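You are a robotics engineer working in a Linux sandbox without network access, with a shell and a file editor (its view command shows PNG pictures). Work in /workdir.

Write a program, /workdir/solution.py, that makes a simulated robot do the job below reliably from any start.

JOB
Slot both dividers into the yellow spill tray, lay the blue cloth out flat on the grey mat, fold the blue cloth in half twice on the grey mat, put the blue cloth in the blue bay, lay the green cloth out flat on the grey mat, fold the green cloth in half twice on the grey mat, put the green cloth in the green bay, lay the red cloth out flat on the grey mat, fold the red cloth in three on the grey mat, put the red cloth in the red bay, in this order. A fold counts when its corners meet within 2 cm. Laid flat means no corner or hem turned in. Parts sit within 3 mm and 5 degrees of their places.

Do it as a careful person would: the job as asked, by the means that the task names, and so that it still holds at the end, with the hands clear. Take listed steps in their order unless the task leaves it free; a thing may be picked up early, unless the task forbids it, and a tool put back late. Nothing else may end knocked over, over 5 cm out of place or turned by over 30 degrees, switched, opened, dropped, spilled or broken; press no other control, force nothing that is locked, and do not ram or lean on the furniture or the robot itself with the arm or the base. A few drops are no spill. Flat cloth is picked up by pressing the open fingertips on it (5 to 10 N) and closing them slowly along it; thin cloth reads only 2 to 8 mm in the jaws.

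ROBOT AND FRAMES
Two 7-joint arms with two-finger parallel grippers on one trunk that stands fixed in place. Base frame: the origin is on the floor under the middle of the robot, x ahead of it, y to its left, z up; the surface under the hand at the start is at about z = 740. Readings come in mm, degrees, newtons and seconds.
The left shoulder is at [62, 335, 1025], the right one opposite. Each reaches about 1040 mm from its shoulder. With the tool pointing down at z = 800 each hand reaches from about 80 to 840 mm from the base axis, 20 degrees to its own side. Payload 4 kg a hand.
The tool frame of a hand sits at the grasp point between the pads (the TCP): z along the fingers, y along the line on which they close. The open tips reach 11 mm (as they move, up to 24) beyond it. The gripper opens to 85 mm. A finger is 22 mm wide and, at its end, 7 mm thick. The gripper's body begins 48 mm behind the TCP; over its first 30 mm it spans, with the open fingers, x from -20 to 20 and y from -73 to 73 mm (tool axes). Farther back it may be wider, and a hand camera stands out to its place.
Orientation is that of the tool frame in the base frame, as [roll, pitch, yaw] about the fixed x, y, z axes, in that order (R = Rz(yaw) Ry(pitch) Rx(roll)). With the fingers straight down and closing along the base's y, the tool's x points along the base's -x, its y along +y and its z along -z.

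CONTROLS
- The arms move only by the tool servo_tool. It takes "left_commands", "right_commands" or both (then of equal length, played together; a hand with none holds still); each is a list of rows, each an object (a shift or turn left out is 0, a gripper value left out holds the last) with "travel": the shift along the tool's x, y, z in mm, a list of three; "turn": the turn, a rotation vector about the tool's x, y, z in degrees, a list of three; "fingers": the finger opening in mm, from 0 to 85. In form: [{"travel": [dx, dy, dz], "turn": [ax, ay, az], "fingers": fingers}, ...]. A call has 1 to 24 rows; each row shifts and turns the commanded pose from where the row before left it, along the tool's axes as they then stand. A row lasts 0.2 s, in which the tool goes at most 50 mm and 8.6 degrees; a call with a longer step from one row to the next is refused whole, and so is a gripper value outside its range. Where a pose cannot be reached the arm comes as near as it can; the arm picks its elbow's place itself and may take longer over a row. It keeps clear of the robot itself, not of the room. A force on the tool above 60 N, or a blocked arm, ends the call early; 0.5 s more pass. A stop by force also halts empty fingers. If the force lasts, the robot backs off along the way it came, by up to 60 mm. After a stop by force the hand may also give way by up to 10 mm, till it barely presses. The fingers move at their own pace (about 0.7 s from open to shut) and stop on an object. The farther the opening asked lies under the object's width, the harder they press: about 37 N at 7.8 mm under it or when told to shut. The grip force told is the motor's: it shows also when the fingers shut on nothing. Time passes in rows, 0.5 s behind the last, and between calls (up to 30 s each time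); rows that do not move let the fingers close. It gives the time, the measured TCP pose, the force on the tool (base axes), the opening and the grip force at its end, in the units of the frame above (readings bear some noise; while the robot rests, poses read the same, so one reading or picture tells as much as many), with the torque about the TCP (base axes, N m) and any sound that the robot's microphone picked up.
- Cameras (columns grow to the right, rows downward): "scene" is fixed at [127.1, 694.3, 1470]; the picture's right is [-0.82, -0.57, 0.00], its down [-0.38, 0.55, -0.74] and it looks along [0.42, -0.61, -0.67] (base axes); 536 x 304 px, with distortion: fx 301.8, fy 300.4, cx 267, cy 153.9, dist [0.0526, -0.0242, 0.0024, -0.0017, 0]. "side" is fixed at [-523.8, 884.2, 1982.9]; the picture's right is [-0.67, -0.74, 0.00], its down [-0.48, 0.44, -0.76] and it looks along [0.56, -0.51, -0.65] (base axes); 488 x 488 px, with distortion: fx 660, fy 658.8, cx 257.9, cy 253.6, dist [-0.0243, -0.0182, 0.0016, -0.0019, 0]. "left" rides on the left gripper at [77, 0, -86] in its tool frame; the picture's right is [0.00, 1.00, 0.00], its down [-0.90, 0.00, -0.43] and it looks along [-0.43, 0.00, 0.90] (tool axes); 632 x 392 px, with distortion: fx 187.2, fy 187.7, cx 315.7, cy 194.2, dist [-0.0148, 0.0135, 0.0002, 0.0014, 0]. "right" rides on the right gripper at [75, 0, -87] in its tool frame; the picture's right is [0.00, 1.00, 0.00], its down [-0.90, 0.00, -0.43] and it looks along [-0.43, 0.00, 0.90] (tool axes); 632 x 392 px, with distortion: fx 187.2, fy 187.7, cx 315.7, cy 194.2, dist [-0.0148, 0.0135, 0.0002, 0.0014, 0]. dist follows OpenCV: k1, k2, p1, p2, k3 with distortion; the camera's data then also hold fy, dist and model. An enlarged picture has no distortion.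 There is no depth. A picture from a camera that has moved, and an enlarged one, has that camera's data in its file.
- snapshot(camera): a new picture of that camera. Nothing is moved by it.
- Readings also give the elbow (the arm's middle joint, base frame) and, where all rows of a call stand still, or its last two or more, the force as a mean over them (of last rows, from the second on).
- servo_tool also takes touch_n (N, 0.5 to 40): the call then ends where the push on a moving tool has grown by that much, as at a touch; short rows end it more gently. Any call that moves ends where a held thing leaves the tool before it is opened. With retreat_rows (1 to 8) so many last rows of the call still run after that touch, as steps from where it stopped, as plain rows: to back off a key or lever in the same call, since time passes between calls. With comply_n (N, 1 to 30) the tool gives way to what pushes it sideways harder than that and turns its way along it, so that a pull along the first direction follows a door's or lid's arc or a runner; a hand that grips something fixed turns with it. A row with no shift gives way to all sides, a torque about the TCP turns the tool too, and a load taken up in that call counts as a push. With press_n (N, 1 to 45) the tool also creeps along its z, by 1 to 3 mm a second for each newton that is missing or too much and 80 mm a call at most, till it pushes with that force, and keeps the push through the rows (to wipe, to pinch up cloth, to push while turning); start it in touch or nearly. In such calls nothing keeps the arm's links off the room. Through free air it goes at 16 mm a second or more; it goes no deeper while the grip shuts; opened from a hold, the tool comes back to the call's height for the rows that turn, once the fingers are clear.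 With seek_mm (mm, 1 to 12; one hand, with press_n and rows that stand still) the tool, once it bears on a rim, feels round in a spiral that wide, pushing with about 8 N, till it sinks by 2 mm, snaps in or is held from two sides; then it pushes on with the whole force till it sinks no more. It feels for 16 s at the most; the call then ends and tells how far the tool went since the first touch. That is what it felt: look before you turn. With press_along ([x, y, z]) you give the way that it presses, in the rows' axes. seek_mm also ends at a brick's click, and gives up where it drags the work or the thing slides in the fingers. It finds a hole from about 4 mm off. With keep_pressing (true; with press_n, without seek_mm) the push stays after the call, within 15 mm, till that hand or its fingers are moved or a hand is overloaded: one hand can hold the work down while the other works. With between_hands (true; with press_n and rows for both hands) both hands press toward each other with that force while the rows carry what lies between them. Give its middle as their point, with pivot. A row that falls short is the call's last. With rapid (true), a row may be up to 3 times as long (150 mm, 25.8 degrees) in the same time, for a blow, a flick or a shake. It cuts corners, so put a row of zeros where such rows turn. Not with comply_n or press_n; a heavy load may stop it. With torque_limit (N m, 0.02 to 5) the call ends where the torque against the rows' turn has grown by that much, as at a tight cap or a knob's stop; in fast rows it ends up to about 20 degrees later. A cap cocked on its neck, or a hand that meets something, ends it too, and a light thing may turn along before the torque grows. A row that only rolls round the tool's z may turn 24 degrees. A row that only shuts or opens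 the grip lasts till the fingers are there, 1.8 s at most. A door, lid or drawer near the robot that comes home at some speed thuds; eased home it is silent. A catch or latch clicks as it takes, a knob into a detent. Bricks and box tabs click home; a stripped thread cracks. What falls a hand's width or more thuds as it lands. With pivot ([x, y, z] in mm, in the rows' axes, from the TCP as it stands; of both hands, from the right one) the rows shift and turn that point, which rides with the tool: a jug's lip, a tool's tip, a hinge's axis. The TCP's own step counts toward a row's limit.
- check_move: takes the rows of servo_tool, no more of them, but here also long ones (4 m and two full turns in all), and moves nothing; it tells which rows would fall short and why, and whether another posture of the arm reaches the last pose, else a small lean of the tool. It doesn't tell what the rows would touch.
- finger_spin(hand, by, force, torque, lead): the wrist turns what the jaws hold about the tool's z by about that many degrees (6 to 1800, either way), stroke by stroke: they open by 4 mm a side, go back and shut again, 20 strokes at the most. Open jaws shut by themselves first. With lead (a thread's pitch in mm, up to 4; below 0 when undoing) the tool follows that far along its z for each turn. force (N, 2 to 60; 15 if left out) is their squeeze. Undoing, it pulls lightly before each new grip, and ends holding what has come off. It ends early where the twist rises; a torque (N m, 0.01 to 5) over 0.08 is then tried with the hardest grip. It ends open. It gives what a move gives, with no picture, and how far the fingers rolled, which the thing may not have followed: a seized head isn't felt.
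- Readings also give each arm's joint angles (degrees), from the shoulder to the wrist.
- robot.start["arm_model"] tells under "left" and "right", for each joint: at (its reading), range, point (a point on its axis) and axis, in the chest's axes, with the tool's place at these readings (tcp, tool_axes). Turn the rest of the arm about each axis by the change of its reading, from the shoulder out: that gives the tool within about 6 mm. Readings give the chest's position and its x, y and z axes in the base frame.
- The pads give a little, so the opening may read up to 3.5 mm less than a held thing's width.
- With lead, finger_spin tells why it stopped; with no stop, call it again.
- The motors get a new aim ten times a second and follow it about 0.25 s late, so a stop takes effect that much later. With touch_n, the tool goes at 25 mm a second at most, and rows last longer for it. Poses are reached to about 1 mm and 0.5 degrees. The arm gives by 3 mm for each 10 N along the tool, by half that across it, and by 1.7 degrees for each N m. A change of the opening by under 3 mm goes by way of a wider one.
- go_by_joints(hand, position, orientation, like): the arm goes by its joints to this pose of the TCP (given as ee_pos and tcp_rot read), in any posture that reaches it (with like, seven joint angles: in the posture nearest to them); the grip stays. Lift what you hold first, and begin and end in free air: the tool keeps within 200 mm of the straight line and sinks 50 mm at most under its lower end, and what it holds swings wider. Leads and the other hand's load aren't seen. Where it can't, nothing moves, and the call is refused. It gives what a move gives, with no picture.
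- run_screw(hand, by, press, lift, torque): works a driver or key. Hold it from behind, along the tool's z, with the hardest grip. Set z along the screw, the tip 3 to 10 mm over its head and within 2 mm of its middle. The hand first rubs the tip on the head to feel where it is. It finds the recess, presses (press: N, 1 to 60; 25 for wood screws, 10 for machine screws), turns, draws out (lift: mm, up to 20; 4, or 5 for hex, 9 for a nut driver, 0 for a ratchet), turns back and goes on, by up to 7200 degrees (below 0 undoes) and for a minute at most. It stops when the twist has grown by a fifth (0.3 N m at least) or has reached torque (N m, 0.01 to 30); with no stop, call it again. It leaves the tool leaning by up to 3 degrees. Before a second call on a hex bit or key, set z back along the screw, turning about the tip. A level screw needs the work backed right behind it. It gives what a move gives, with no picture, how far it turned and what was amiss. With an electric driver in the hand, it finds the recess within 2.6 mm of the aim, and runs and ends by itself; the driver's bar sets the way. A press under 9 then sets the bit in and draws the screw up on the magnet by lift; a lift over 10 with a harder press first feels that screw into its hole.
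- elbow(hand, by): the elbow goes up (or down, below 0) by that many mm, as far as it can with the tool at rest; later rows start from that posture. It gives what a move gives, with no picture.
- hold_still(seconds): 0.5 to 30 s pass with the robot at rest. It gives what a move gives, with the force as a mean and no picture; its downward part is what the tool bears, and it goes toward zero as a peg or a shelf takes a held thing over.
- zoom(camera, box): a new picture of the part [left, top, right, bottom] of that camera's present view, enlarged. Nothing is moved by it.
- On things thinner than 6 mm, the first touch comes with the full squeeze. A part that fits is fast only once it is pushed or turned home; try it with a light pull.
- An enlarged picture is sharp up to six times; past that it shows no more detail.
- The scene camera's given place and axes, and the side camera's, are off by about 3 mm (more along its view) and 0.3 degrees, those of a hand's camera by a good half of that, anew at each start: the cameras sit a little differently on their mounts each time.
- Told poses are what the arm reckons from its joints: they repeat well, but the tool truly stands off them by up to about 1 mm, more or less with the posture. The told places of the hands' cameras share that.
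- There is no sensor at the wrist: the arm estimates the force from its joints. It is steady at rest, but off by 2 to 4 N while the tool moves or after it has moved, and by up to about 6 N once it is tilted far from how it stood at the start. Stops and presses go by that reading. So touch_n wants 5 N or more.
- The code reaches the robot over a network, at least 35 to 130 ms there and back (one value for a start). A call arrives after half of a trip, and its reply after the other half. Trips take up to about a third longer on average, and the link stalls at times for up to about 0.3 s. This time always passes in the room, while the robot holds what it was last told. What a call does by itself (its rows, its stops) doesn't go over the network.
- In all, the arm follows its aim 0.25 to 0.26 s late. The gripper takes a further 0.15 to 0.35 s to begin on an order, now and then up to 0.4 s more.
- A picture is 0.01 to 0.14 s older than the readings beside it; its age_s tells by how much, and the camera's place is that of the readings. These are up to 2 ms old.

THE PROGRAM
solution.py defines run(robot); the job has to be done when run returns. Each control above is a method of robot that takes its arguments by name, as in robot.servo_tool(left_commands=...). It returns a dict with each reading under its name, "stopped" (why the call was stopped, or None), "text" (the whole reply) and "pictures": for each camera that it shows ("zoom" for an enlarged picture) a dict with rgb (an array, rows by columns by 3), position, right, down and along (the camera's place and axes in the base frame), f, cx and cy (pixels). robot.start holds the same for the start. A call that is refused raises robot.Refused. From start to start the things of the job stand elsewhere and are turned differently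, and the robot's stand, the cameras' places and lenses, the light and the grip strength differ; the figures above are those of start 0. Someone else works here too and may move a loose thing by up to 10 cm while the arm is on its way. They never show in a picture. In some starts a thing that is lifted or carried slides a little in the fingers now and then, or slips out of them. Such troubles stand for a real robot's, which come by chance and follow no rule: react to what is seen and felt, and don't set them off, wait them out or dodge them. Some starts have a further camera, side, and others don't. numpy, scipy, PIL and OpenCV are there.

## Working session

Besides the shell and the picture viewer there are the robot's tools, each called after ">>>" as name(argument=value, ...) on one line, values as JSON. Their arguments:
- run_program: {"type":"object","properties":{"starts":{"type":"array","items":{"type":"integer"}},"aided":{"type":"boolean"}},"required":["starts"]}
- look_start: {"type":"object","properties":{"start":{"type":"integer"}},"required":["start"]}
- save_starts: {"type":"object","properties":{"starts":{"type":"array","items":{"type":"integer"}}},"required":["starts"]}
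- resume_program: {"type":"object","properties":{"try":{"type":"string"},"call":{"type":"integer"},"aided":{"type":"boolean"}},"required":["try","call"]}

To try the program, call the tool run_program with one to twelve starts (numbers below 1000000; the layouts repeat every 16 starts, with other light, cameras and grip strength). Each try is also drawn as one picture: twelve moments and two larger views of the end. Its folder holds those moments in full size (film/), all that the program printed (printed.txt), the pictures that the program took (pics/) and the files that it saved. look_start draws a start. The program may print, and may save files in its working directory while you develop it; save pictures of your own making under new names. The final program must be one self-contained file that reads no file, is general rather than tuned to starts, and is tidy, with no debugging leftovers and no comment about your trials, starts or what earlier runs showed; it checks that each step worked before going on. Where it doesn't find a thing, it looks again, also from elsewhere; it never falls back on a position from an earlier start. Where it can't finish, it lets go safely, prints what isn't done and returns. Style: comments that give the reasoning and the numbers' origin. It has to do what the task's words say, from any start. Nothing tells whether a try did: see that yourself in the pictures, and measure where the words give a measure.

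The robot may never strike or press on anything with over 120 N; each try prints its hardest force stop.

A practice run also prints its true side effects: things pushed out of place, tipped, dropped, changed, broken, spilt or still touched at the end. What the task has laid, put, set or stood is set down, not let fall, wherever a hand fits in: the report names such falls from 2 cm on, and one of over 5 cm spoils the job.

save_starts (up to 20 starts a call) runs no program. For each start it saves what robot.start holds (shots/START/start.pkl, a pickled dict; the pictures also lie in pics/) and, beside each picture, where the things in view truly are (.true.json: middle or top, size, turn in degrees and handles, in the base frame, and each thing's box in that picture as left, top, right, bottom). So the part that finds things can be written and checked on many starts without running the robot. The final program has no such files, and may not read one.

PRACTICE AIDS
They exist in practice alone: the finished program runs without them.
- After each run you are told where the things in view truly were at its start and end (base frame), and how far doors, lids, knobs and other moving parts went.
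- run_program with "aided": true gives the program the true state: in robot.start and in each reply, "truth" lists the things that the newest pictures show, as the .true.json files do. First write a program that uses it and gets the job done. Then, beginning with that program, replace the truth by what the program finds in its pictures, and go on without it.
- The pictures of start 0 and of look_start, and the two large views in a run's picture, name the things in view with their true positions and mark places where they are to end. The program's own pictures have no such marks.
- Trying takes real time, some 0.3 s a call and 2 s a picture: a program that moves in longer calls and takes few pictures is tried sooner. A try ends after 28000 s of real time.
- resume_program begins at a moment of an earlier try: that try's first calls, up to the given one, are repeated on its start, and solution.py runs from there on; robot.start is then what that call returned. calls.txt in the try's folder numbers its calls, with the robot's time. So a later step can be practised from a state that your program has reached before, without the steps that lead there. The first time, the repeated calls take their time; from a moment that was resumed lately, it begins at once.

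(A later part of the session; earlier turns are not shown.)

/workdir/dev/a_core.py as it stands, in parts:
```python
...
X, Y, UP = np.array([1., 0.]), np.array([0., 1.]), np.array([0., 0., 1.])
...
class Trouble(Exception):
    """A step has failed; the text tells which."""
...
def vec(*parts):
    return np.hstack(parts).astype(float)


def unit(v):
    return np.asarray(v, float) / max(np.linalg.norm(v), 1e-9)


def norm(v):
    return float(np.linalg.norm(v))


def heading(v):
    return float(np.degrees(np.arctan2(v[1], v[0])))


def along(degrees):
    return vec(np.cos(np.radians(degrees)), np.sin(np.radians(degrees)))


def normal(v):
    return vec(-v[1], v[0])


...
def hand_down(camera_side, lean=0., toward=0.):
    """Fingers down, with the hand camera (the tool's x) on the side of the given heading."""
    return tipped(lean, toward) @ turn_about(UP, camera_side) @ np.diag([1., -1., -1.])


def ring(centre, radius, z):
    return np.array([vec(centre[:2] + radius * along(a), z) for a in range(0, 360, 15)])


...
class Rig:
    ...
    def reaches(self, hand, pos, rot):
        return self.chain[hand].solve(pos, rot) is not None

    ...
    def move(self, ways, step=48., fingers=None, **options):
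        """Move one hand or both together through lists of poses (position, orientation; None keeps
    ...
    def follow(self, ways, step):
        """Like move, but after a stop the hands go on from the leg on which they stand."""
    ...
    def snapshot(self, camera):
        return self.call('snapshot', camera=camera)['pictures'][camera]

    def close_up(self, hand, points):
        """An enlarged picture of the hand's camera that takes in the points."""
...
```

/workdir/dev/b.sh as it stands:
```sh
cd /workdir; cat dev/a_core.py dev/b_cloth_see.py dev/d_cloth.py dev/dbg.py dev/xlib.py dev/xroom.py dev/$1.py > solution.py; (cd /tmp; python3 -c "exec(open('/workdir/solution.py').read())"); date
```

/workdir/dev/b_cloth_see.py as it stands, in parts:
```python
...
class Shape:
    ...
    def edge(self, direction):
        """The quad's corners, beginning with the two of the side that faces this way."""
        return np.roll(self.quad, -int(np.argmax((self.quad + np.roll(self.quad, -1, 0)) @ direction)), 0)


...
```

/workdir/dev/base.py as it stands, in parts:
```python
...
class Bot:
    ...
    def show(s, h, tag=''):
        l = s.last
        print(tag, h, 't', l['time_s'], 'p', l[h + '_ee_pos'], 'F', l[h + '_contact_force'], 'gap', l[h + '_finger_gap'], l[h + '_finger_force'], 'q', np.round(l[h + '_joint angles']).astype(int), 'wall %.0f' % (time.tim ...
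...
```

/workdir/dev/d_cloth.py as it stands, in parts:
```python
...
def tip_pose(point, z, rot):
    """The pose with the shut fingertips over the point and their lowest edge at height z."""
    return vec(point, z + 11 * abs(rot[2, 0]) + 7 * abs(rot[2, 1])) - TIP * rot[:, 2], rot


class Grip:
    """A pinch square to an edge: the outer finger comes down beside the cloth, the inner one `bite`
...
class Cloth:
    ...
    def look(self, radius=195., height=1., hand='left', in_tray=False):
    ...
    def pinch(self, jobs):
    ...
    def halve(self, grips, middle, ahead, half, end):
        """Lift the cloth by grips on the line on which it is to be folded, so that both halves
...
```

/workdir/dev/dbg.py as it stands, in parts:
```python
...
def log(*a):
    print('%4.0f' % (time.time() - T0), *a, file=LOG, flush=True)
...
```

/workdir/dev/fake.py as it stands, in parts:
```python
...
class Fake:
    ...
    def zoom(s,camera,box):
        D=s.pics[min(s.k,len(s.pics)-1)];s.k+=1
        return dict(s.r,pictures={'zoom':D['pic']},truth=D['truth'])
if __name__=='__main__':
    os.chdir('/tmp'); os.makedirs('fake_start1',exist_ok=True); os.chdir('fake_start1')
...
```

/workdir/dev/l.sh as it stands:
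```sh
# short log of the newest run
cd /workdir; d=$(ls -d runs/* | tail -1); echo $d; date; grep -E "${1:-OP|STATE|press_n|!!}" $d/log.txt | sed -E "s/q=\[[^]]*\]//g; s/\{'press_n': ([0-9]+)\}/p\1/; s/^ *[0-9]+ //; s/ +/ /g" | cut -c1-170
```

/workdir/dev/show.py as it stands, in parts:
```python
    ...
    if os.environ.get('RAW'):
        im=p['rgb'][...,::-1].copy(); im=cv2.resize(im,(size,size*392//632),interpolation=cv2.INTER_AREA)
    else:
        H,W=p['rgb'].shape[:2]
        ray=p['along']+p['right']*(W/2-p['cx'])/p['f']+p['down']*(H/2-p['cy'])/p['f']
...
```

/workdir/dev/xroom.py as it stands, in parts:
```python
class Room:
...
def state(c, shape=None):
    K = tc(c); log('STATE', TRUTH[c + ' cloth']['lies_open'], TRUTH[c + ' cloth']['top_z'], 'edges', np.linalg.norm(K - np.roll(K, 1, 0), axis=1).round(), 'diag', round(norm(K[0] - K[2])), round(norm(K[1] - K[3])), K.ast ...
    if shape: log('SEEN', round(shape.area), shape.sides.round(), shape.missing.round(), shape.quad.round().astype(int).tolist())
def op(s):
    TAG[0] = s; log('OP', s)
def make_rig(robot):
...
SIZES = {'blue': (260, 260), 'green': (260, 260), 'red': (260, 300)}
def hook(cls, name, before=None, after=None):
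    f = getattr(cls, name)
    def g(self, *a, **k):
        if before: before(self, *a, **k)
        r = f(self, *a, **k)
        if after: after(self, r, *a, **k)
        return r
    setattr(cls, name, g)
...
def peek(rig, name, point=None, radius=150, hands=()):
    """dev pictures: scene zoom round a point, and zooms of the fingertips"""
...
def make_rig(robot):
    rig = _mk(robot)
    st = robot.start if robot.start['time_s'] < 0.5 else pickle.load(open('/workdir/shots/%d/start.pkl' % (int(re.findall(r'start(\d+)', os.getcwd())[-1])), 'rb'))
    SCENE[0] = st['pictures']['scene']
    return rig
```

View /tmp/m.png

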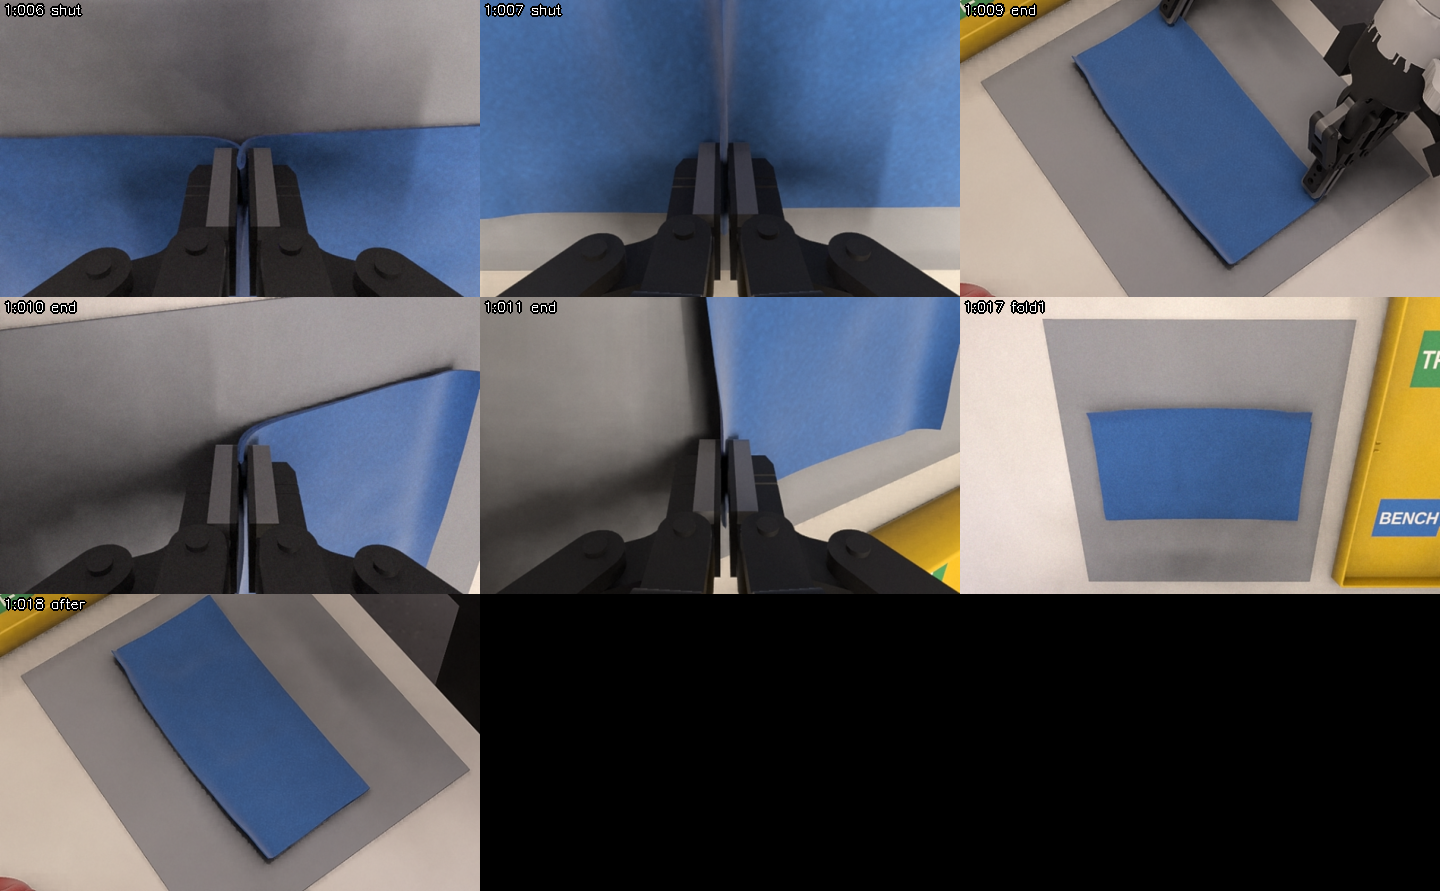

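```bash
cd /workdir && cat >> dev/xroom.py <<'E'

def profile(rig, room, point, toward, hand='left', radius=75, elev=22, dist=190, tag='prof'):
    """dev: low view looking along the heading `toward`; fingers below the view"""
    for el in (elev, elev + 8, elev + 16, elev + 24):
        d = vec(np.cos(np.radians(el)) * along(toward), -np.sin(np.radians(el)))
        for up in (0, 10, 20):
            rot = hand_down(toward + 180, 90 - el - 25 + up, toward) if up < 100 else None
            pos = point - dist * d - rot @ rig.mount[hand]['position']
            if rig.reaches(hand, pos, rot) and pos[2] > 775:
                rig.move({hand: [(pos + 80 * UP, rot), (pos, rot)]}, fingers=85)
                old = TAG[0]; TAG[0] = tag
                rig.close_up(hand, np.array([point + s * vec(radius * normal(along(toward)), 15) for s in (1, -1)])); TAG[0] = old
                rig.move({hand: (pos + 100 * UP, None)})
                return
    log('no profile')
E
cat > dev/x11.py <<'E'
def run(robot):
    rig = make_rig(robot); room = Room(rig)
    profile(rig, room, vec(483, 138, 745), -90, dist=260)
    rig.close_up('left', np.array([[400, 138, 745], [480, 138, 745]]))
    profile(rig, room, vec(520, 138, 745), -90, dist=220, radius=30)
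    profile(rig, room, vec(440, 138, 745), -90, dist=220, radius=30)
E
bash dev/b.sh x11
```

```text
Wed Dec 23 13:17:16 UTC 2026
```

>>> resume_program(try="021_start1", call=43, aided=true)

```text
start 1: the program ran to its end; ended at 128 s after 10 calls; force stops 0; side effects: none; picture: runs/022_start1/film.png
truly, at the start (base frame, mm): long divider middle [771.0, -281.0, 765.0], turned -108.0 degrees; short divider middle [729.0, -267.0, 765.0], turned -108.0 degrees; blue cloth middle [445.0, 393.0, 754.0], its own corners [[407.0, 454.0, 741.0], [381.0, 362.0, 741.0], [520.0, 265.0, 746.0], [518.0, 496.0, 741.0]], 48% lying open; grey mat top [475.0, 10.0, 741.0], turned -90.0 degrees; blue bay top [419.0, -272.0, 744.0], turned -90.0 degrees; green cloth middle [697.0, 333.0, 754.0], its own corners [[696.0, 364.0, 741.0], [770.0, 334.0, 741.0], [719.0, 409.0, 769.0], [597.0, 367.0, 741.0]], 27% lying open; green bay top [590.0, -272.0, 744.0], turned -90.0 degrees; red cloth middle [757.0, 106.0, 757.0], its own corners [[735.0, 132.0, 741.0], [772.0, -6.0, 742.0], [715.0, 162.0, 759.0], [721.0, 220.0, 741.0]], 23% lying open; red bay top [505.0, -424.0, 744.0], turned -90.0 degrees; spill tray middle [505.0, -340.0, 757.0], turned -90.0 degrees; divider stand middle [750.0, -274.0, 748.0], turned -108.0 degrees
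truly, at the end (base frame, mm): long divider middle [771.0, -281.0, 765.0], turned -108.0 degrees; short divider middle [729.0, -267.0, 765.0], turned -108.0 degrees; blue cloth middle [483.0, 8.0, 744.0], its own corners [[539.0, 139.0, 754.0], [540.0, -118.0, 755.0], [519.0, -123.0, 742.0], [518.0, 135.0, 742.0]], 50% lying open; grey mat top [475.0, 10.0, 741.0], turned -90.0 degrees; blue bay top [419.0, -272.0, 744.0], turned -90.0 degrees; green cloth middle [697.0, 333.0, 754.0], its own corners [[696.0, 364.0, 741.0], [770.0, 334.0, 741.0], [719.0, 409.0, 769.0], [597.0, 367.0, 741.0]], 27% lying open; green bay top [590.0, -272.0, 744.0], turned -90.0 degrees; red cloth middle [757.0, 106.0, 757.0], its own corners [[735.0, 132.0, 741.0], [772.0, -6.0, 742.0], [715.0, 162.0, 759.0], [721.0, 220.0, 741.0]], 23% lying open; red bay top [505.0, -424.0, 744.0], turned -90.0 degrees; spill tray middle [505.0, -340.0, 757.0], turned -90.0 degrees; divider stand middle [750.0, -274.0, 748.0], turned -108.0 degrees
```

```bash
cd /workdir; bash dev/l.sh "." | cut -c1-120; RAW=1 python3 dev/show.py 2 632 $(ls runs/022_start1/p*.pkl)
```

```text
runs/022_start1
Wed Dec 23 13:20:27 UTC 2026
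/workdir/runs/022_start1
#1 t=121.4 L p=[483.2 263.4 827.9] F=[ 1.5 -0.8 -3.6] gap=85.1 
#2 zoom left prof
#3 t=122.8 L p=[481.5 262.3 929.5] F=[ 3.2 -2. -3.4] gap=85.1 
#4 zoom left 
#5 t=124.2 L p=[519.8 226.8 813.1] F=[ 3.7 -1.2 -2.9] gap=85.1 
#6 zoom left prof
#7 t=125.6 L p=[519.2 225.8 914.7] F=[ 1.1 -0.8 -2.3] gap=85.1 
#8 t=126.9 L p=[439.5 225.9 813.7] F=[ 0.9 -2.1 -3.3] gap=85.1 
#9 zoom left prof
#10 t=128.2 L p=[439.4 226.7 914.3] F=[ 1.2 -0.8 -4.2] gap=85.1 
```

View /tmp/m.png

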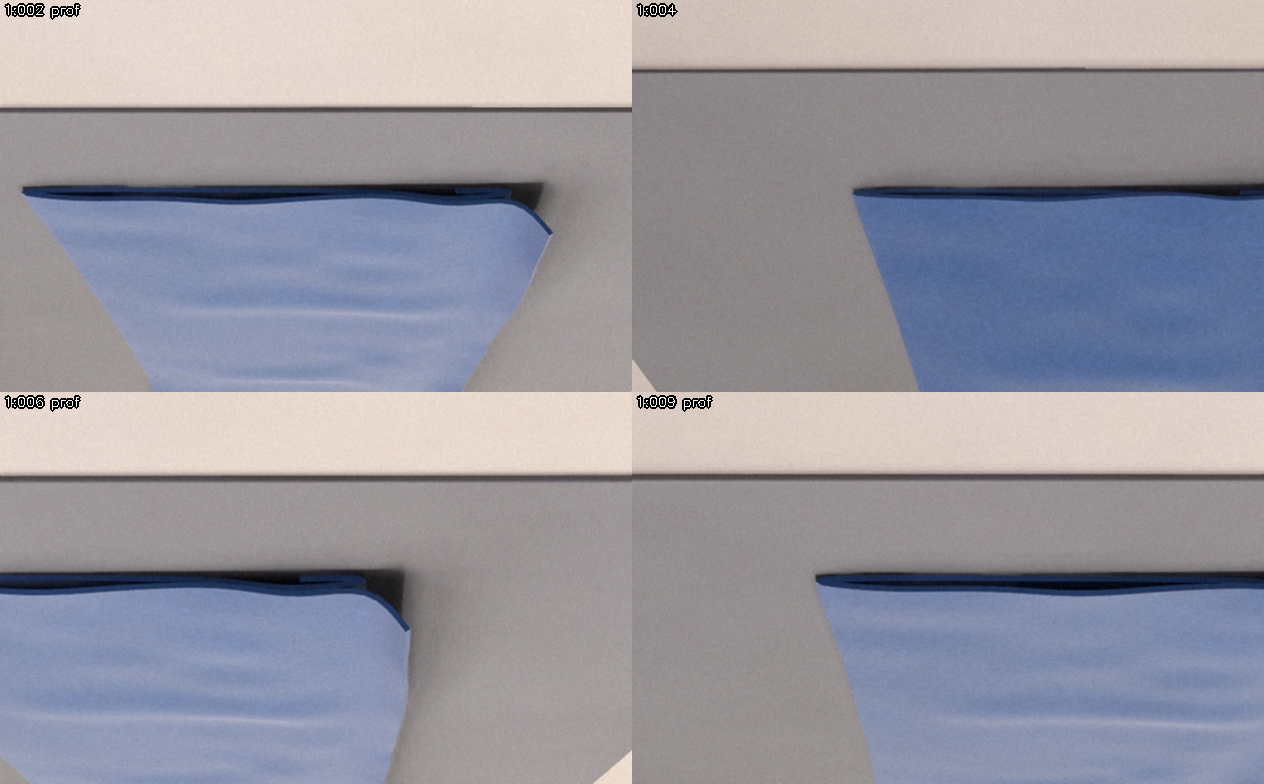

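```bash
cd /workdir
cat >> dev/xroom.py <<'E'
def ridge(point, across, w=44): return Grip(point - w / 2 * across, across, w, outside=0)
def side_pose(rig, hand, point, toward, el=30, dist=300):
    d = vec(np.cos(np.radians(el)) * along(toward), -np.sin(np.radians(el)))
    rot = hand_down(toward, 90 - el + 5, toward)
    for up in (5, -5, -15, -25):
        rot = hand_down(toward, 90 - el + up, toward)
        pos = point - dist * d - rot @ rig.mount[hand]['position']
        if rig.reaches(hand, pos, rot): return pos, rot
    log('no side pose')
def shot(rig, hand, point, radius, tag):
    old = TAG[0]; TAG[0] = tag
    rig.close_up(hand, np.vstack([ring(point, radius, 741), point + 60 * UP])); TAG[0] = old
E
cat > dev/x11.py <<'E'
def run(robot):
    rig = make_rig(robot); room = Room(rig)
    C = Cloth(rig, room, 'blue', SIZES['blue']); C.place = C.mat
    s = C.look(radius=170, height=3)
    Q = s.edge(-X); c = (Q[0] + Q[1]) / 2; e = normal(unit(Q[1] - Q[0]))
    g = ridge(c + 10 * e, normal(e), 66)
    rot = hand_down(heading(e))
    jobs = {'right': (g, [tip_pose(g.point, C.z, rot)])}
    log(C.pinch(jobs))
    mid = vec(c + 65 * e, 760)
    rig.move({'left': side_pose(rig, 'left', mid, -75)})
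    p0 = rig.pos('right')
    for h in (0, 30, 60, 125):
        rig.move({'right': (p0 + h * UP, None)}, step=20)
        shot(rig, 'left', mid, 110, 'h%d' % h); shot(rig, 'right', mid, 60, 'h%d' % h); state('blue')
    peek(rig, 'up', mid)
E
bash dev/b.sh x11
```

```text
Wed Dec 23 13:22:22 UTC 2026
```

>>> resume_program(try="021_start1", call=43, aided=true)

```text
start 1: the program crashed; ended at 130 s after 5 calls; force stops 0; side effects: blue cloth is still touched; picture: runs/023_start1/film.png
truly, at the start (base frame, mm): long divider middle [771.0, -281.0, 765.0], turned -108.0 degrees; short divider middle [729.0, -267.0, 765.0], turned -108.0 degrees; blue cloth middle [445.0, 393.0, 754.0], its own corners [[407.0, 454.0, 741.0], [381.0, 362.0, 741.0], [520.0, 265.0, 746.0], [518.0, 496.0, 741.0]], 48% lying open; grey mat top [475.0, 10.0, 741.0], turned -90.0 degrees; blue bay top [419.0, -272.0, 744.0], turned -90.0 degrees; green cloth middle [697.0, 333.0, 754.0], its own corners [[696.0, 364.0, 741.0], [770.0, 334.0, 741.0], [719.0, 409.0, 769.0], [597.0, 367.0, 741.0]], 27% lying open; green bay top [590.0, -272.0, 744.0], turned -90.0 degrees; red cloth middle [757.0, 106.0, 757.0], its own corners [[735.0, 132.0, 741.0], [772.0, -6.0, 742.0], [715.0, 162.0, 759.0], [721.0, 220.0, 741.0]], 23% lying open; red bay top [505.0, -424.0, 744.0], turned -90.0 degrees; spill tray middle [505.0, -340.0, 757.0], turned -90.0 degrees; divider stand middle [750.0, -274.0, 748.0], turned -108.0 degrees
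truly, at the end (base frame, mm): long divider middle [771.0, -281.0, 765.0], turned -108.0 degrees; short divider middle [729.0, -267.0, 765.0], turned -108.0 degrees; blue cloth middle [473.0, 9.0, 747.0], its own corners [[517.0, 130.0, 756.0], [505.0, -112.0, 762.0], [515.0, -122.0, 742.0], [504.0, 131.0, 742.0]], 43% lying open; grey mat top [475.0, 10.0, 741.0], turned -90.0 degrees; blue bay top [419.0, -272.0, 744.0], turned -90.0 degrees; green cloth middle [697.0, 333.0, 754.0], its own corners [[696.0, 364.0, 741.0], [770.0, 334.0, 741.0], [719.0, 409.0, 769.0], [597.0, 367.0, 741.0]], 27% lying open; green bay top [590.0, -272.0, 744.0], turned -90.0 degrees; red cloth middle [757.0, 106.0, 757.0], its own corners [[735.0, 132.0, 741.0], [772.0, -6.0, 742.0], [715.0, 162.0, 759.0], [721.0, 220.0, 741.0]], 23% lying open; red bay top [505.0, -424.0, 744.0], turned -90.0 degrees; spill tray middle [505.0, -340.0, 757.0], turned -90.0 degrees; divider stand middle [750.0, -274.0, 748.0], turned -108.0 degrees
Traceback (most recent call last):
  File "solution.py", line 932, in run
    rig.move({'left': side_pose(rig, 'left', mid, -75)})
    ~~~~~~~~^^^^^^^^^^^^^^^^^^^^^^^^^^^^^^^^^^^^^^^^^^^^
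  File "solution.py", line 220, in move
    pos, rot = way[min(k, len(way) - 1)]
    ^^^^^^^^
TypeError: cannot unpack non-iterable NoneType object
```

```bash
cd /workdir && bash dev/l.sh "OP|STATE|PLAN|press_n|!!"; d=$(ls -d runs/* | tail -1); RAW=1 python3 dev/show.py 4 400 $(ls $d/p*.pkl | tail -n +2)
```

```text
runs/023_start1
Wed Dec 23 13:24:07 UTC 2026
STATE 0.5 755.0 edges [ 25. 257. 25. 258.] diag 263 254 [[539, 139, 754], [540, -118, 755], [519, -123, 742], [518, 135, 742]]
#4 t=124.6 {'press_n': 7.0} R p=[429.9 10.6 760.3] F=[ 0. -0.4 6.7] gap=66.6 
#5 t=130.2 {'press_n': 7.0} R p=[431.9 11. 767.4] F=[ 0.9 -0.7 7.3] gap=6.7 Traceback (most recent call last):
  File "/workdir/dev/show.py", line 24, in <module>
    H=max(i.shape[0] for i in ims);W=max(i.shape[1] for i in ims)
ValueError: max() iterable argument is empty
```

View /tmp/m.png

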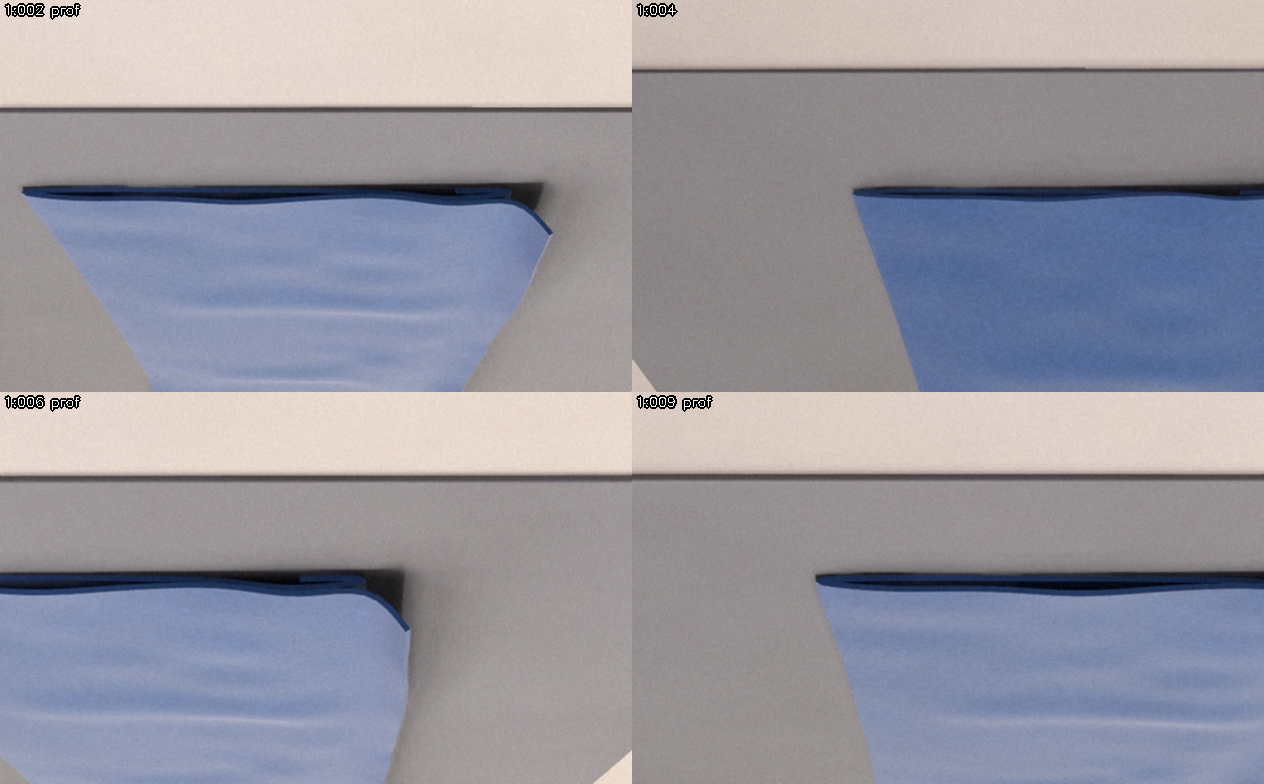

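```bash
cd /workdir && python3 - <<'E'
s=open('dev/xroom.py').read()
a=s.index('def side_pose'); b=s.index('def shot')
s=s[:a]+'''def side_pose(rig, hand, point, toward, el=28, dist=300):
    for e in (el, el + 8, el + 16, el + 24):
        d = vec(np.cos(np.radians(e)) * along(toward), -np.sin(np.radians(e)))
        for up in (5, -5, -15):
            for flip in (0, 180):
                rot = hand_down(toward + flip, 90 - e + (up if flip == 0 else -25 - up), toward)
                pos = point - dist * d - rot @ rig.mount[hand]['position']
                if rig.reaches(hand, pos, rot) and pos[2] > 790: return pos, rot
    raise Trouble('no side pose')
'''+s[b:]
open('dev/xroom.py','w').write(s)
s=open('dev/show.py').read()
s=s.replace("im=p['rgb'][...,::-1].copy();","im=p['rgb'][...,::-1].copy()\n        if p['down'][2]>.3: im=im[::-1,::-1].copy()\n       ")
open('dev/show.py','w').write(s)
s=open('dev/fake.py').read()
s=s.replace("return dict(s.r,pictures={'zoom':D['pic']},truth=D['truth'])","return dict(s.r,pictures={'zoom':D['pic']},truth=D['truth'])\n    def snapshot(s,camera): return dict(s.r,pictures={camera:s.start['pictures'][camera]})")
open('dev/fake.py','w').write(s)
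E
bash dev/b.sh x11; python3 dev/fake.py 1 runs/021_start1/p017.pkl; tail -12 /tmp/fake_start1/log.txt | cut -c1-140
```

```text
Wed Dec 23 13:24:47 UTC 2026
   1 #13 zoom left h30
   1 #14 zoom right h30
   1 STATE 0.5 755.0 edges [ 25. 257.  25. 258.] diag 263 254 [[539, 139, 754], [540, -118, 755], [519, -123, 742], [518, 135, 742]]
   1 #15 t=0.0  R p=[429.4  11.1 826. ] F=[0. 0. 0.] gap=2 q=[ -7  13   0 109   0  58   7] !! 
   1 #16 zoom left h60
   1 #17 zoom right h60
   1 STATE 0.5 755.0 edges [ 25. 257.  25. 258.] diag 263 254 [[539, 139, 754], [540, -118, 755], [519, -123, 742], [518, 135, 742]]
   1 #18 t=0.0  R p=[429.4  11.1 891. ] F=[0. 0. 0.] gap=2 q=[ -7  13   0 109   0  58   7] !! 
   1 #19 zoom left h125
   1 #20 zoom right h125
   1 STATE 0.5 755.0 edges [ 25. 257.  25. 258.] diag 263 254 [[539, 139, 754], [540, -118, 755], [519, -123, 742], [518, 135, 742]]
   1 #21 zoom scene up
```

>>> resume_program(try="021_start1", call=43, aided=true)

```text
start 1: the program ran to its end; ended at 138 s after 19 calls; force stops 0; side effects: blue cloth is still touched; picture: runs/024_start1/film.png
truly, at the start (base frame, mm): long divider middle [771.0, -281.0, 765.0], turned -108.0 degrees; short divider middle [729.0, -267.0, 765.0], turned -108.0 degrees; blue cloth middle [445.0, 393.0, 754.0], its own corners [[407.0, 454.0, 741.0], [381.0, 362.0, 741.0], [520.0, 265.0, 746.0], [518.0, 496.0, 741.0]], 48% lying open; grey mat top [475.0, 10.0, 741.0], turned -90.0 degrees; blue bay top [419.0, -272.0, 744.0], turned -90.0 degrees; green cloth middle [697.0, 333.0, 754.0], its own corners [[696.0, 364.0, 741.0], [770.0, 334.0, 741.0], [719.0, 409.0, 769.0], [597.0, 367.0, 741.0]], 27% lying open; green bay top [590.0, -272.0, 744.0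], turned -90.0 degrees; red cloth middle [757.0, 106.0, 757.0], its own corners [[735.0, 132.0, 741.0], [772.0, -6.0, 742.0], [715.0, 162.0, 759.0], [721.0, 220.0, 741.0]], 23% lying open; red bay top [505.0, -424.0, 744.0], turned -90.0 degrees; spill tray middle [505.0, -340.0, 757.0], turned -90.0 degrees; divider stand middle [750.0, -274.0, 748.0], turned -108.0 degrees
truly, at the end (base frame, mm): long divider middle [771.0, -281.0, 765.0], turned -108.0 degrees; short divider middle [729.0, -267.0, 765.0], turned -108.0 degrees; blue cloth middle [450.0, 11.0, 808.0], its own corners [[472.0, 63.0, 744.0], [473.0, -33.0, 752.0], [463.0, -55.0, 742.0], [427.0, 63.0, 742.0]], 20% lying open; grey mat top [475.0, 10.0, 741.0], turned -90.0 degrees; blue bay top [419.0, -272.0, 744.0], turned -90.0 degrees; green cloth middle [697.0, 333.0, 754.0], its own corners [[696.0, 364.0, 741.0], [770.0, 334.0, 741.0], [719.0, 409.0, 769.0], [597.0, 367.0, 741.0]], 27% lying open; green bay top [590.0, -272.0, 744.0], turned -90.0 degrees; red cloth middle [757.0, 106.0, 757.0], its own corners [[735.0, 132.0, 741.0], [772.0, -6.0, 742.0], [715.0, 162.0, 759.0], [721.0, 220.0, 741.0]], 23% lying open; red bay top [505.0, -424.0, 744.0], turned -90.0 degrees; spill tray middle [505.0, -340.0, 757.0], turned -90.0 degrees
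```

```bash
cd /workdir && bash dev/l.sh "OP|STATE|PLAN|press_n|!!"; d=$(ls -d runs/* | tail -1); RAW=1 python3 dev/show.py 4 400 $(ls $d/p*.pkl | tail -n +2)
```

```text
runs/024_start1
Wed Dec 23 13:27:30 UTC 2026
STATE 0.5 755.0 edges [ 25. 257. 25. 258.] diag 263 254 [[539, 139, 754], [540, -118, 755], [519, -123, 742], [518, 135, 742]]
#4 t=124.5 {'press_n': 7.0} R p=[429.9 10.8 760.3] F=[ 0.2 -0.7 7.3] gap=66.6 
#5 t=130.0 {'press_n': 7.0} R p=[432.2 10.8 767.4] F=[-0.5 -1. 6.8] gap=6.7 
STATE 0.43 766.0 edges [ 19. 241. 24. 252.] diag 251 243 [[515, 129, 756], [506, -112, 762], [514, -122, 742], [502, 130, 742]]
STATE 0.42 785.0 edges [ 21. 240. 22. 250.] diag 250 240 [[511, 129, 756], [503, -111, 759], [512, -121, 742], [496, 128, 742]]
STATE 0.37 818.0 edges [ 19. 222. 21. 233.] diag 235 220 [[492, 122, 756], [494, -100, 758], [497, -113, 742], [479, 119, 742]]
STATE 0.2 882.0 edges [ 45. 96. 26. 123.] diag 118 107 [[472, 63, 743], [473, -33, 752], [463, -55, 742], [427, 63, 742]]
```

View /tmp/m.png

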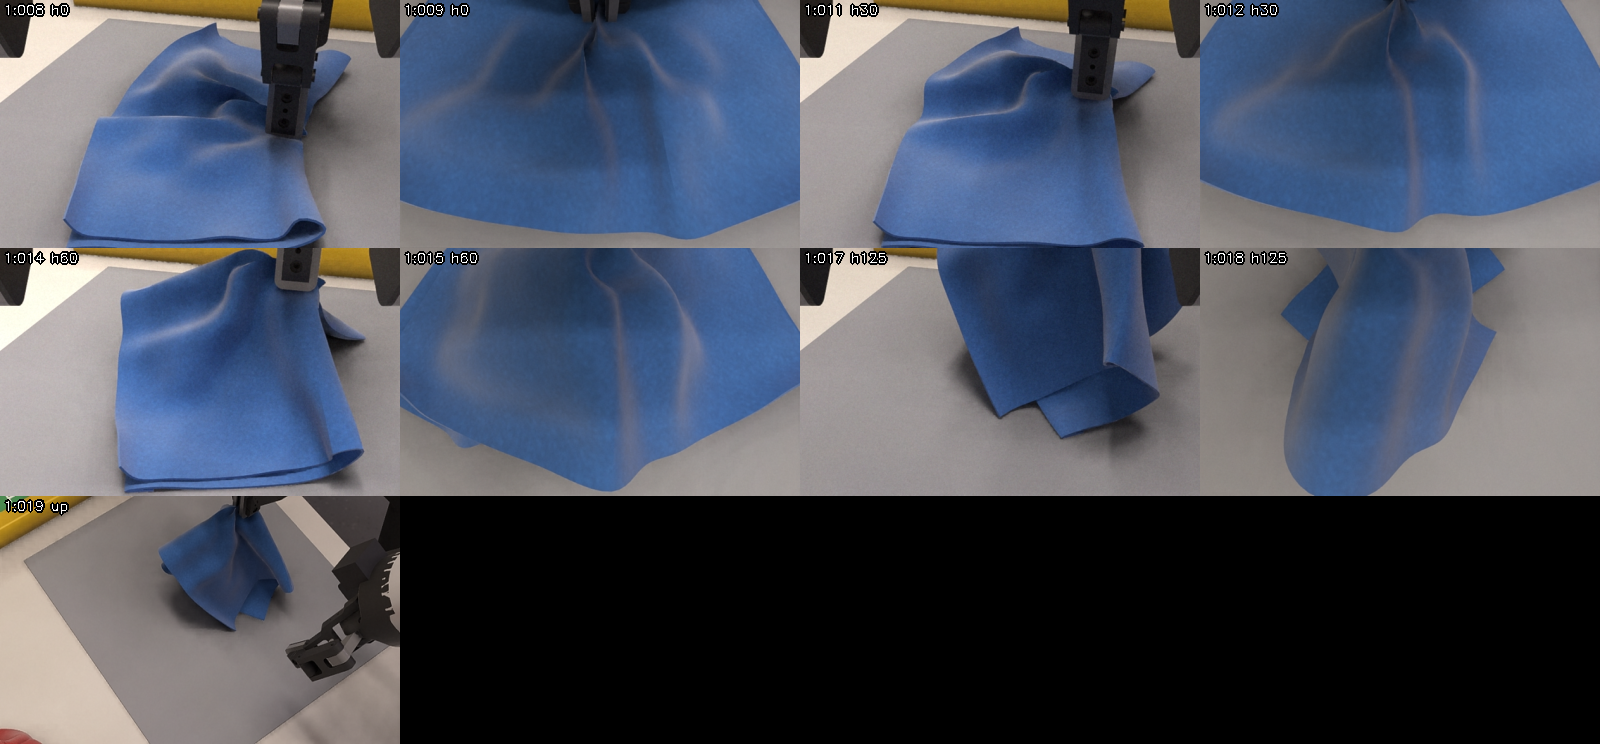

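```bash
cd /workdir && cat > dev/x12.py <<'E'
hook(Cloth, 'pinch', after=lambda s, r, jobs: peek(s.rig, 'shut', vec(s.mat, 760), hands=list(jobs)))
def carry(self, jobs, step):
    self.rig.follow({h: poses[1:2] for h, (_, poses) in jobs.items()}, step)
    peek(self.rig, 'up', vec(self.mat, 810), hands=list(jobs)); state(self.colour)
    self.rig.follow({h: poses[2:] for h, (_, poses) in jobs.items()}, step)
Cloth.carry = carry
def run(robot):
    rig = make_rig(robot); room = Room(rig)
    C = Cloth(rig, room, 'blue', SIZES['blue']); C.place = C.mat
    s = C.look(radius=170, height=3)
    Q = s.edge(-X); c = (Q[0] + Q[1]) / 2; m = (Q[2] + Q[3]) / 2; e = unit(m - c)
    op('fold2'); log(C.halve([Grip(m - 8 * e, -e, 32, pinned=True, outside=12, lean_cost=3), ridge(c + 10 * e, normal(e), 36)], (m + c) / 2, Y, 130, C.mat + 65 * Y))
    s = C.look(radius=150, height=5)
    peek(rig, 'after', vec(C.mat, 760))
E
bash dev/b.sh x12; python3 dev/fake.py 1 runs/021_start1/p017.pkl; grep -E "PLAN|True|False" /tmp/fake_start1/log.txt | cut -c1-140
```

```text
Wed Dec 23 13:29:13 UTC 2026
   4 PLAN [('left', 3), ('right', 24)]
   4 True
```

>>> resume_program(try="021_start1", call=43, aided=true)

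```text
start 1: the program crashed; ended at 145 s after 18 calls; force stops 0; side effects: none; picture: runs/025_start1/film.png
truly, at the start (base frame, mm): long divider middle [771.0, -281.0, 765.0], turned -108.0 degrees; short divider middle [729.0, -267.0, 765.0], turned -108.0 degrees; blue cloth middle [445.0, 393.0, 754.0], its own corners [[407.0, 454.0, 741.0], [381.0, 362.0, 741.0], [520.0, 265.0, 746.0], [518.0, 496.0, 741.0]], 48% lying open; grey mat top [475.0, 10.0, 741.0], turned -90.0 degrees; blue bay top [419.0, -272.0, 744.0], turned -90.0 degrees; green cloth middle [697.0, 333.0, 754.0], its own corners [[696.0, 364.0, 741.0], [770.0, 334.0, 741.0], [719.0, 409.0, 769.0], [597.0, 367.0, 741.0]], 27% lying open; green bay top [590.0, -272.0, 744.0], turned -90.0 degrees; red cloth middle [757.0, 106.0, 757.0], its own corners [[735.0, 132.0, 741.0], [772.0, -6.0, 742.0], [715.0, 162.0, 759.0], [721.0, 220.0, 741.0]], 23% lying open; red bay top [505.0, -424.0, 744.0], turned -90.0 degrees; spill tray middle [505.0, -340.0, 757.0], turned -90.0 degrees; divider stand middle [750.0, -274.0, 748.0], turned -108.0 degrees
truly, at the end (base frame, mm): long divider middle [771.0, -281.0, 765.0], turned -108.0 degrees; short divider middle [729.0, -267.0, 765.0], turned -108.0 degrees; blue cloth middle [469.0, 6.0, 755.0], its own corners [[485.0, 31.0, 742.0], [525.0, -57.0, 764.0], [514.0, -70.0, 742.0], [512.0, -45.0, 749.0]], 26% lying open; grey mat top [475.0, 10.0, 741.0], turned -90.0 degrees; blue bay top [419.0, -272.0, 744.0], turned -90.0 degrees; green cloth middle [697.0, 333.0, 754.0], its own corners [[696.0, 364.0, 741.0], [770.0, 334.0, 741.0], [719.0, 409.0, 769.0], [597.0, 367.0, 741.0]], 27% lying open; green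 bay top [590.0, -272.0, 744.0], turned -90.0 degrees; red cloth middle [757.0, 106.0, 757.0], its own corners [[735.0, 132.0, 741.0], [772.0, -6.0, 742.0], [715.0, 162.0, 759.0], [721.0, 220.0, 741.0]], 23% lying open; red bay top [505.0, -424.0, 744.0], turned -90.0 degrees; spill tray middle [505.0, -340.0, 757.0], turned -90.0 degrees; divider stand middle [750.0, -274.0, 748.0], turned -108.0 degrees
Traceback (most recent call last):
  File "solution.py", line 935, in run
    s = C.look(radius=150, height=5)
  File "solution.py", line 865, in g
    r = f(self, *a, **k)
  File "solution.py", line 476, in look
    self.room.present(hand, rig.view_pose(hand, centre, 400, 0))
    ~~~~~~~~~~~~~~~~~^^^^^^^^^^^^^^^^^^^^^^^^^^^^^^^^^^^^^^^^^^^
  File "solution.py", line 837, in present
    rig.reset_posture(h, *poses[h])
    ~~~~~~~~~~~~~~~~~^^^^^^^^^^^^^^
  File "solution.py", line 200, in reset_posture
    self.call('go_by_joints', hand=hand, position=pos.tolist(), like=self.chain[hand].solve(pos, rot).tolist(),
    ~~~~~~~~~^^^^^^^^^^^^^^^^^^^^^^^^^^^^^^^^^^^^^^^^^^^^^^^^^^^^^^^^^^^^^^^^^^^^^^^^^^^^^^^^^^^^^^^^^^^^^^^^^^
  File "solution.py", line 780, in call
    r = _call(self, control, **kw)
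  File "solution.py", line 175, in call
    reply = getattr(self.robot, control)(**arguments)
Refused: it found no way there; nothing moved
```

```bash
cd /workdir && bash dev/l.sh "OP|STATE|PLAN|press_n|!!"; d=$(ls -d runs/* | tail -1); RAW=1 python3 dev/show.py 4 400 $(ls $d/p*.pkl | tail -n +2)
```

```text
runs/025_start1
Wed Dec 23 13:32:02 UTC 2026
STATE 0.5 755.0 edges [ 25. 257. 25. 258.] diag 263 254 [[539, 139, 754], [540, -118, 755], [519, -123, 742], [518, 135, 742]]
OP fold2
PLAN [('left', 3), ('right', 16)]
#5 t=131.3 {'press_n': 7.0} L p=[529.6 9. 763.4] F=[1.3 0.3 8.4] gap=45.1 R p=[423.5 11.1 767.4] F=[-2. -1. 6.5] gap=36.8 
#6 t=134.3 {'press_n': 7.0} L p=[510.5 6.3 767.2] F=[ 6.1 -4.4 6.2] gap=5.1 R p=[425.4 12.2 768.3] F=[-0.1 2.7 7.6] gap=1.9 
STATE 0.17 872.0 edges [ 79. 173. 48. 95.] diag 154 131 [[495, 98, 799], [519, -73, 798], [517, -48, 757], [507, 45, 742]]
#17 t=145.3 L p=[510.4 14.4 962.8] F=[-1.4 -3.7 -0.5] gap=85.8 R p=[421.1 -35. 901.8] F=[-0.1 -0.9 -0.5] gap=85.1 !! stopped in row 12 (right hand): the arm was blocked; 
```

View /tmp/m.png

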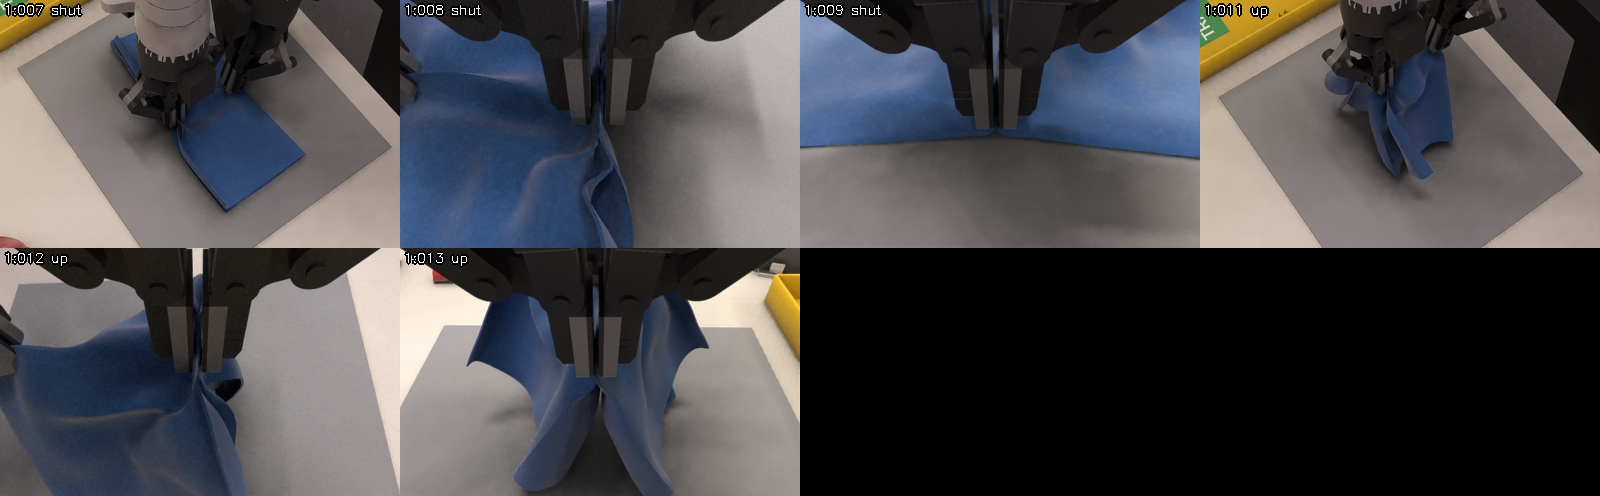

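```bash
cd /workdir
python3 - <<'E'
import re,glob,json,numpy as np
np.set_printoptions(precision=0,suppress=True,linewidth=200)
for d in sorted(glob.glob('runs/020_start*')):
    B=open(d+'/log.txt').read().split(' OP ')
    for prev,b in zip(B,B[1:]):
        if b.startswith(('fold1','third')) and 'corner in tool' in b:
            K0=np.array(json.loads(re.findall(r'STATE .*(\[\[.*\]\])',prev)[-1])); K1=np.array(json.loads(re.findall(r'STATE .*(\[\[.*\]\])',b)[0]))
            L=b.split('\n'); i=[k for k,l in enumerate(L) if 'corner in tool' in l][0]
            tips=[np.array(x.split(),float) for x in re.findall(r'p=\[([^\]]*)\]',L[i-1])]
            it=re.findall(r'\[([^\]]*)\]',L[i]); gaps=re.findall(r'gap=([\d.]+)',L[i-1])
            out=[]
            for t,x,g in zip(tips,it,gaps):
                k=np.argsort(np.linalg.norm(K1[:,:2]-t[:2],axis=1)+ 100*(np.linalg.norm(K1-K0,axis=1)<60))[0]
                out+=[g,np.array(x.split(),float),'end-tcp',K1[k]-[t[0],t[1],741],'|']
            print(d[14:],b[:16].replace('\n',''),*out,'still',np.sort(np.linalg.norm((K1-K0)[:,:2],axis=1))[:2])
E
```

```text
0 fold1 p1 t4 b40 2.0 [10. 33. 33.] end-tcp [-30.  -7.  17.] | 0.0 [-11.  -1.  25.] end-tcp [-35. -10.   1.] | still [1. 1.]
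0 fold1 p1 t4 b40 2.0 [-4.  1.  4.] end-tcp [-28.  13.  11.] | 2.3 [-12.  -1.  24.] end-tcp [-28.  -6.   8.] | still [ 1. 12.]
0 third1 p1 t4 b34 1.6 [11.  1. 12.] end-tcp [ 13. -15.   7.] | 2.3 [1. 0. 4.] end-tcp [ -8. -16.   4.] | still [1. 1.]
0 third2 p1 t4 b34 2.3 [21. -1. 23.] end-tcp [-19.  21.  17.] | 2.3 [-1.  1. 12.] end-tcp [10. 21. 11.] | still [5. 7.]
1 fold1 p0 t4 b40 1.6 [14. -1. 11.] end-tcp [-3. 10.  3.] | 1.6 [-9. -0. 12.] end-tcp [ -2. -16.   4.] | still [4. 9.]
1 fold1 p0 t4 b34 1.6 [-1. -1.  7.] end-tcp [-1.  9.  5.] | 1.9 [-6. -0. 15.] end-tcp [-13.  -6.   3.] | still [ 2. 15.]
11 fold1 p0 t2 b40 1.7 [3. 0. 1.] end-tcp [-14.  11.   6.] | 1.7 [-11.   0.  13.] end-tcp [-14. -12.   5.] | still [ 6. 17.]
2 fold1 p1 t2 b34 2.4 [-1.  1.  2.] end-tcp [-27.  11.  13.] | 1.5 [-13.  -1.  24.] end-tcp [-26.  -5.  12.] | still [1. 8.]
4 fold1 p1 t4 b40 2.1 [13. -0. 24.] end-tcp [-23.  10.  13.] | 2.3 [-6. -0. 23.] end-tcp [-38.  -2.   6.] | still [0. 6.]
4 fold1 p1 t4 b40 1.6 [ 9. -2. 24.] end-tcp [-18.  12.   9.] | 2.9 [-12.  -0.  12.] end-tcp [-21. -11.  18.] | still [2. 8.]
7 fold1 p1 t4 b40 1.9 [16. -1. 24.] end-tcp [-15.   7.   7.] | 2.9 [-7. -0. 11.] end-tcp [-19. -18.  21.] | still [1. 3.]
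7 fold1 p0 t2 b40 19.9 [26. 16. 28.] end-tcp [-24.  -0.   8.] | 19.9 [-1. 24. 26.] end-tcp [-15. -27.   3.] | still [5. 5.]
7 third1 p0 t2 b40 2.4 [13.  0.  4.] end-tcp [ 15. -27.   4.] | 1.9 [-6. -1. 25.] end-tcp [ -6. -22.  13.] | still [ 8. 18.]
7 third2 p0 t2 b34 1.9 [-3. -0.  5.] end-tcp [-1. 16.  7.] | 2.4 [-9. -0. 13.] end-tcp [17.  9. 16.] | still [3. 8.]
```

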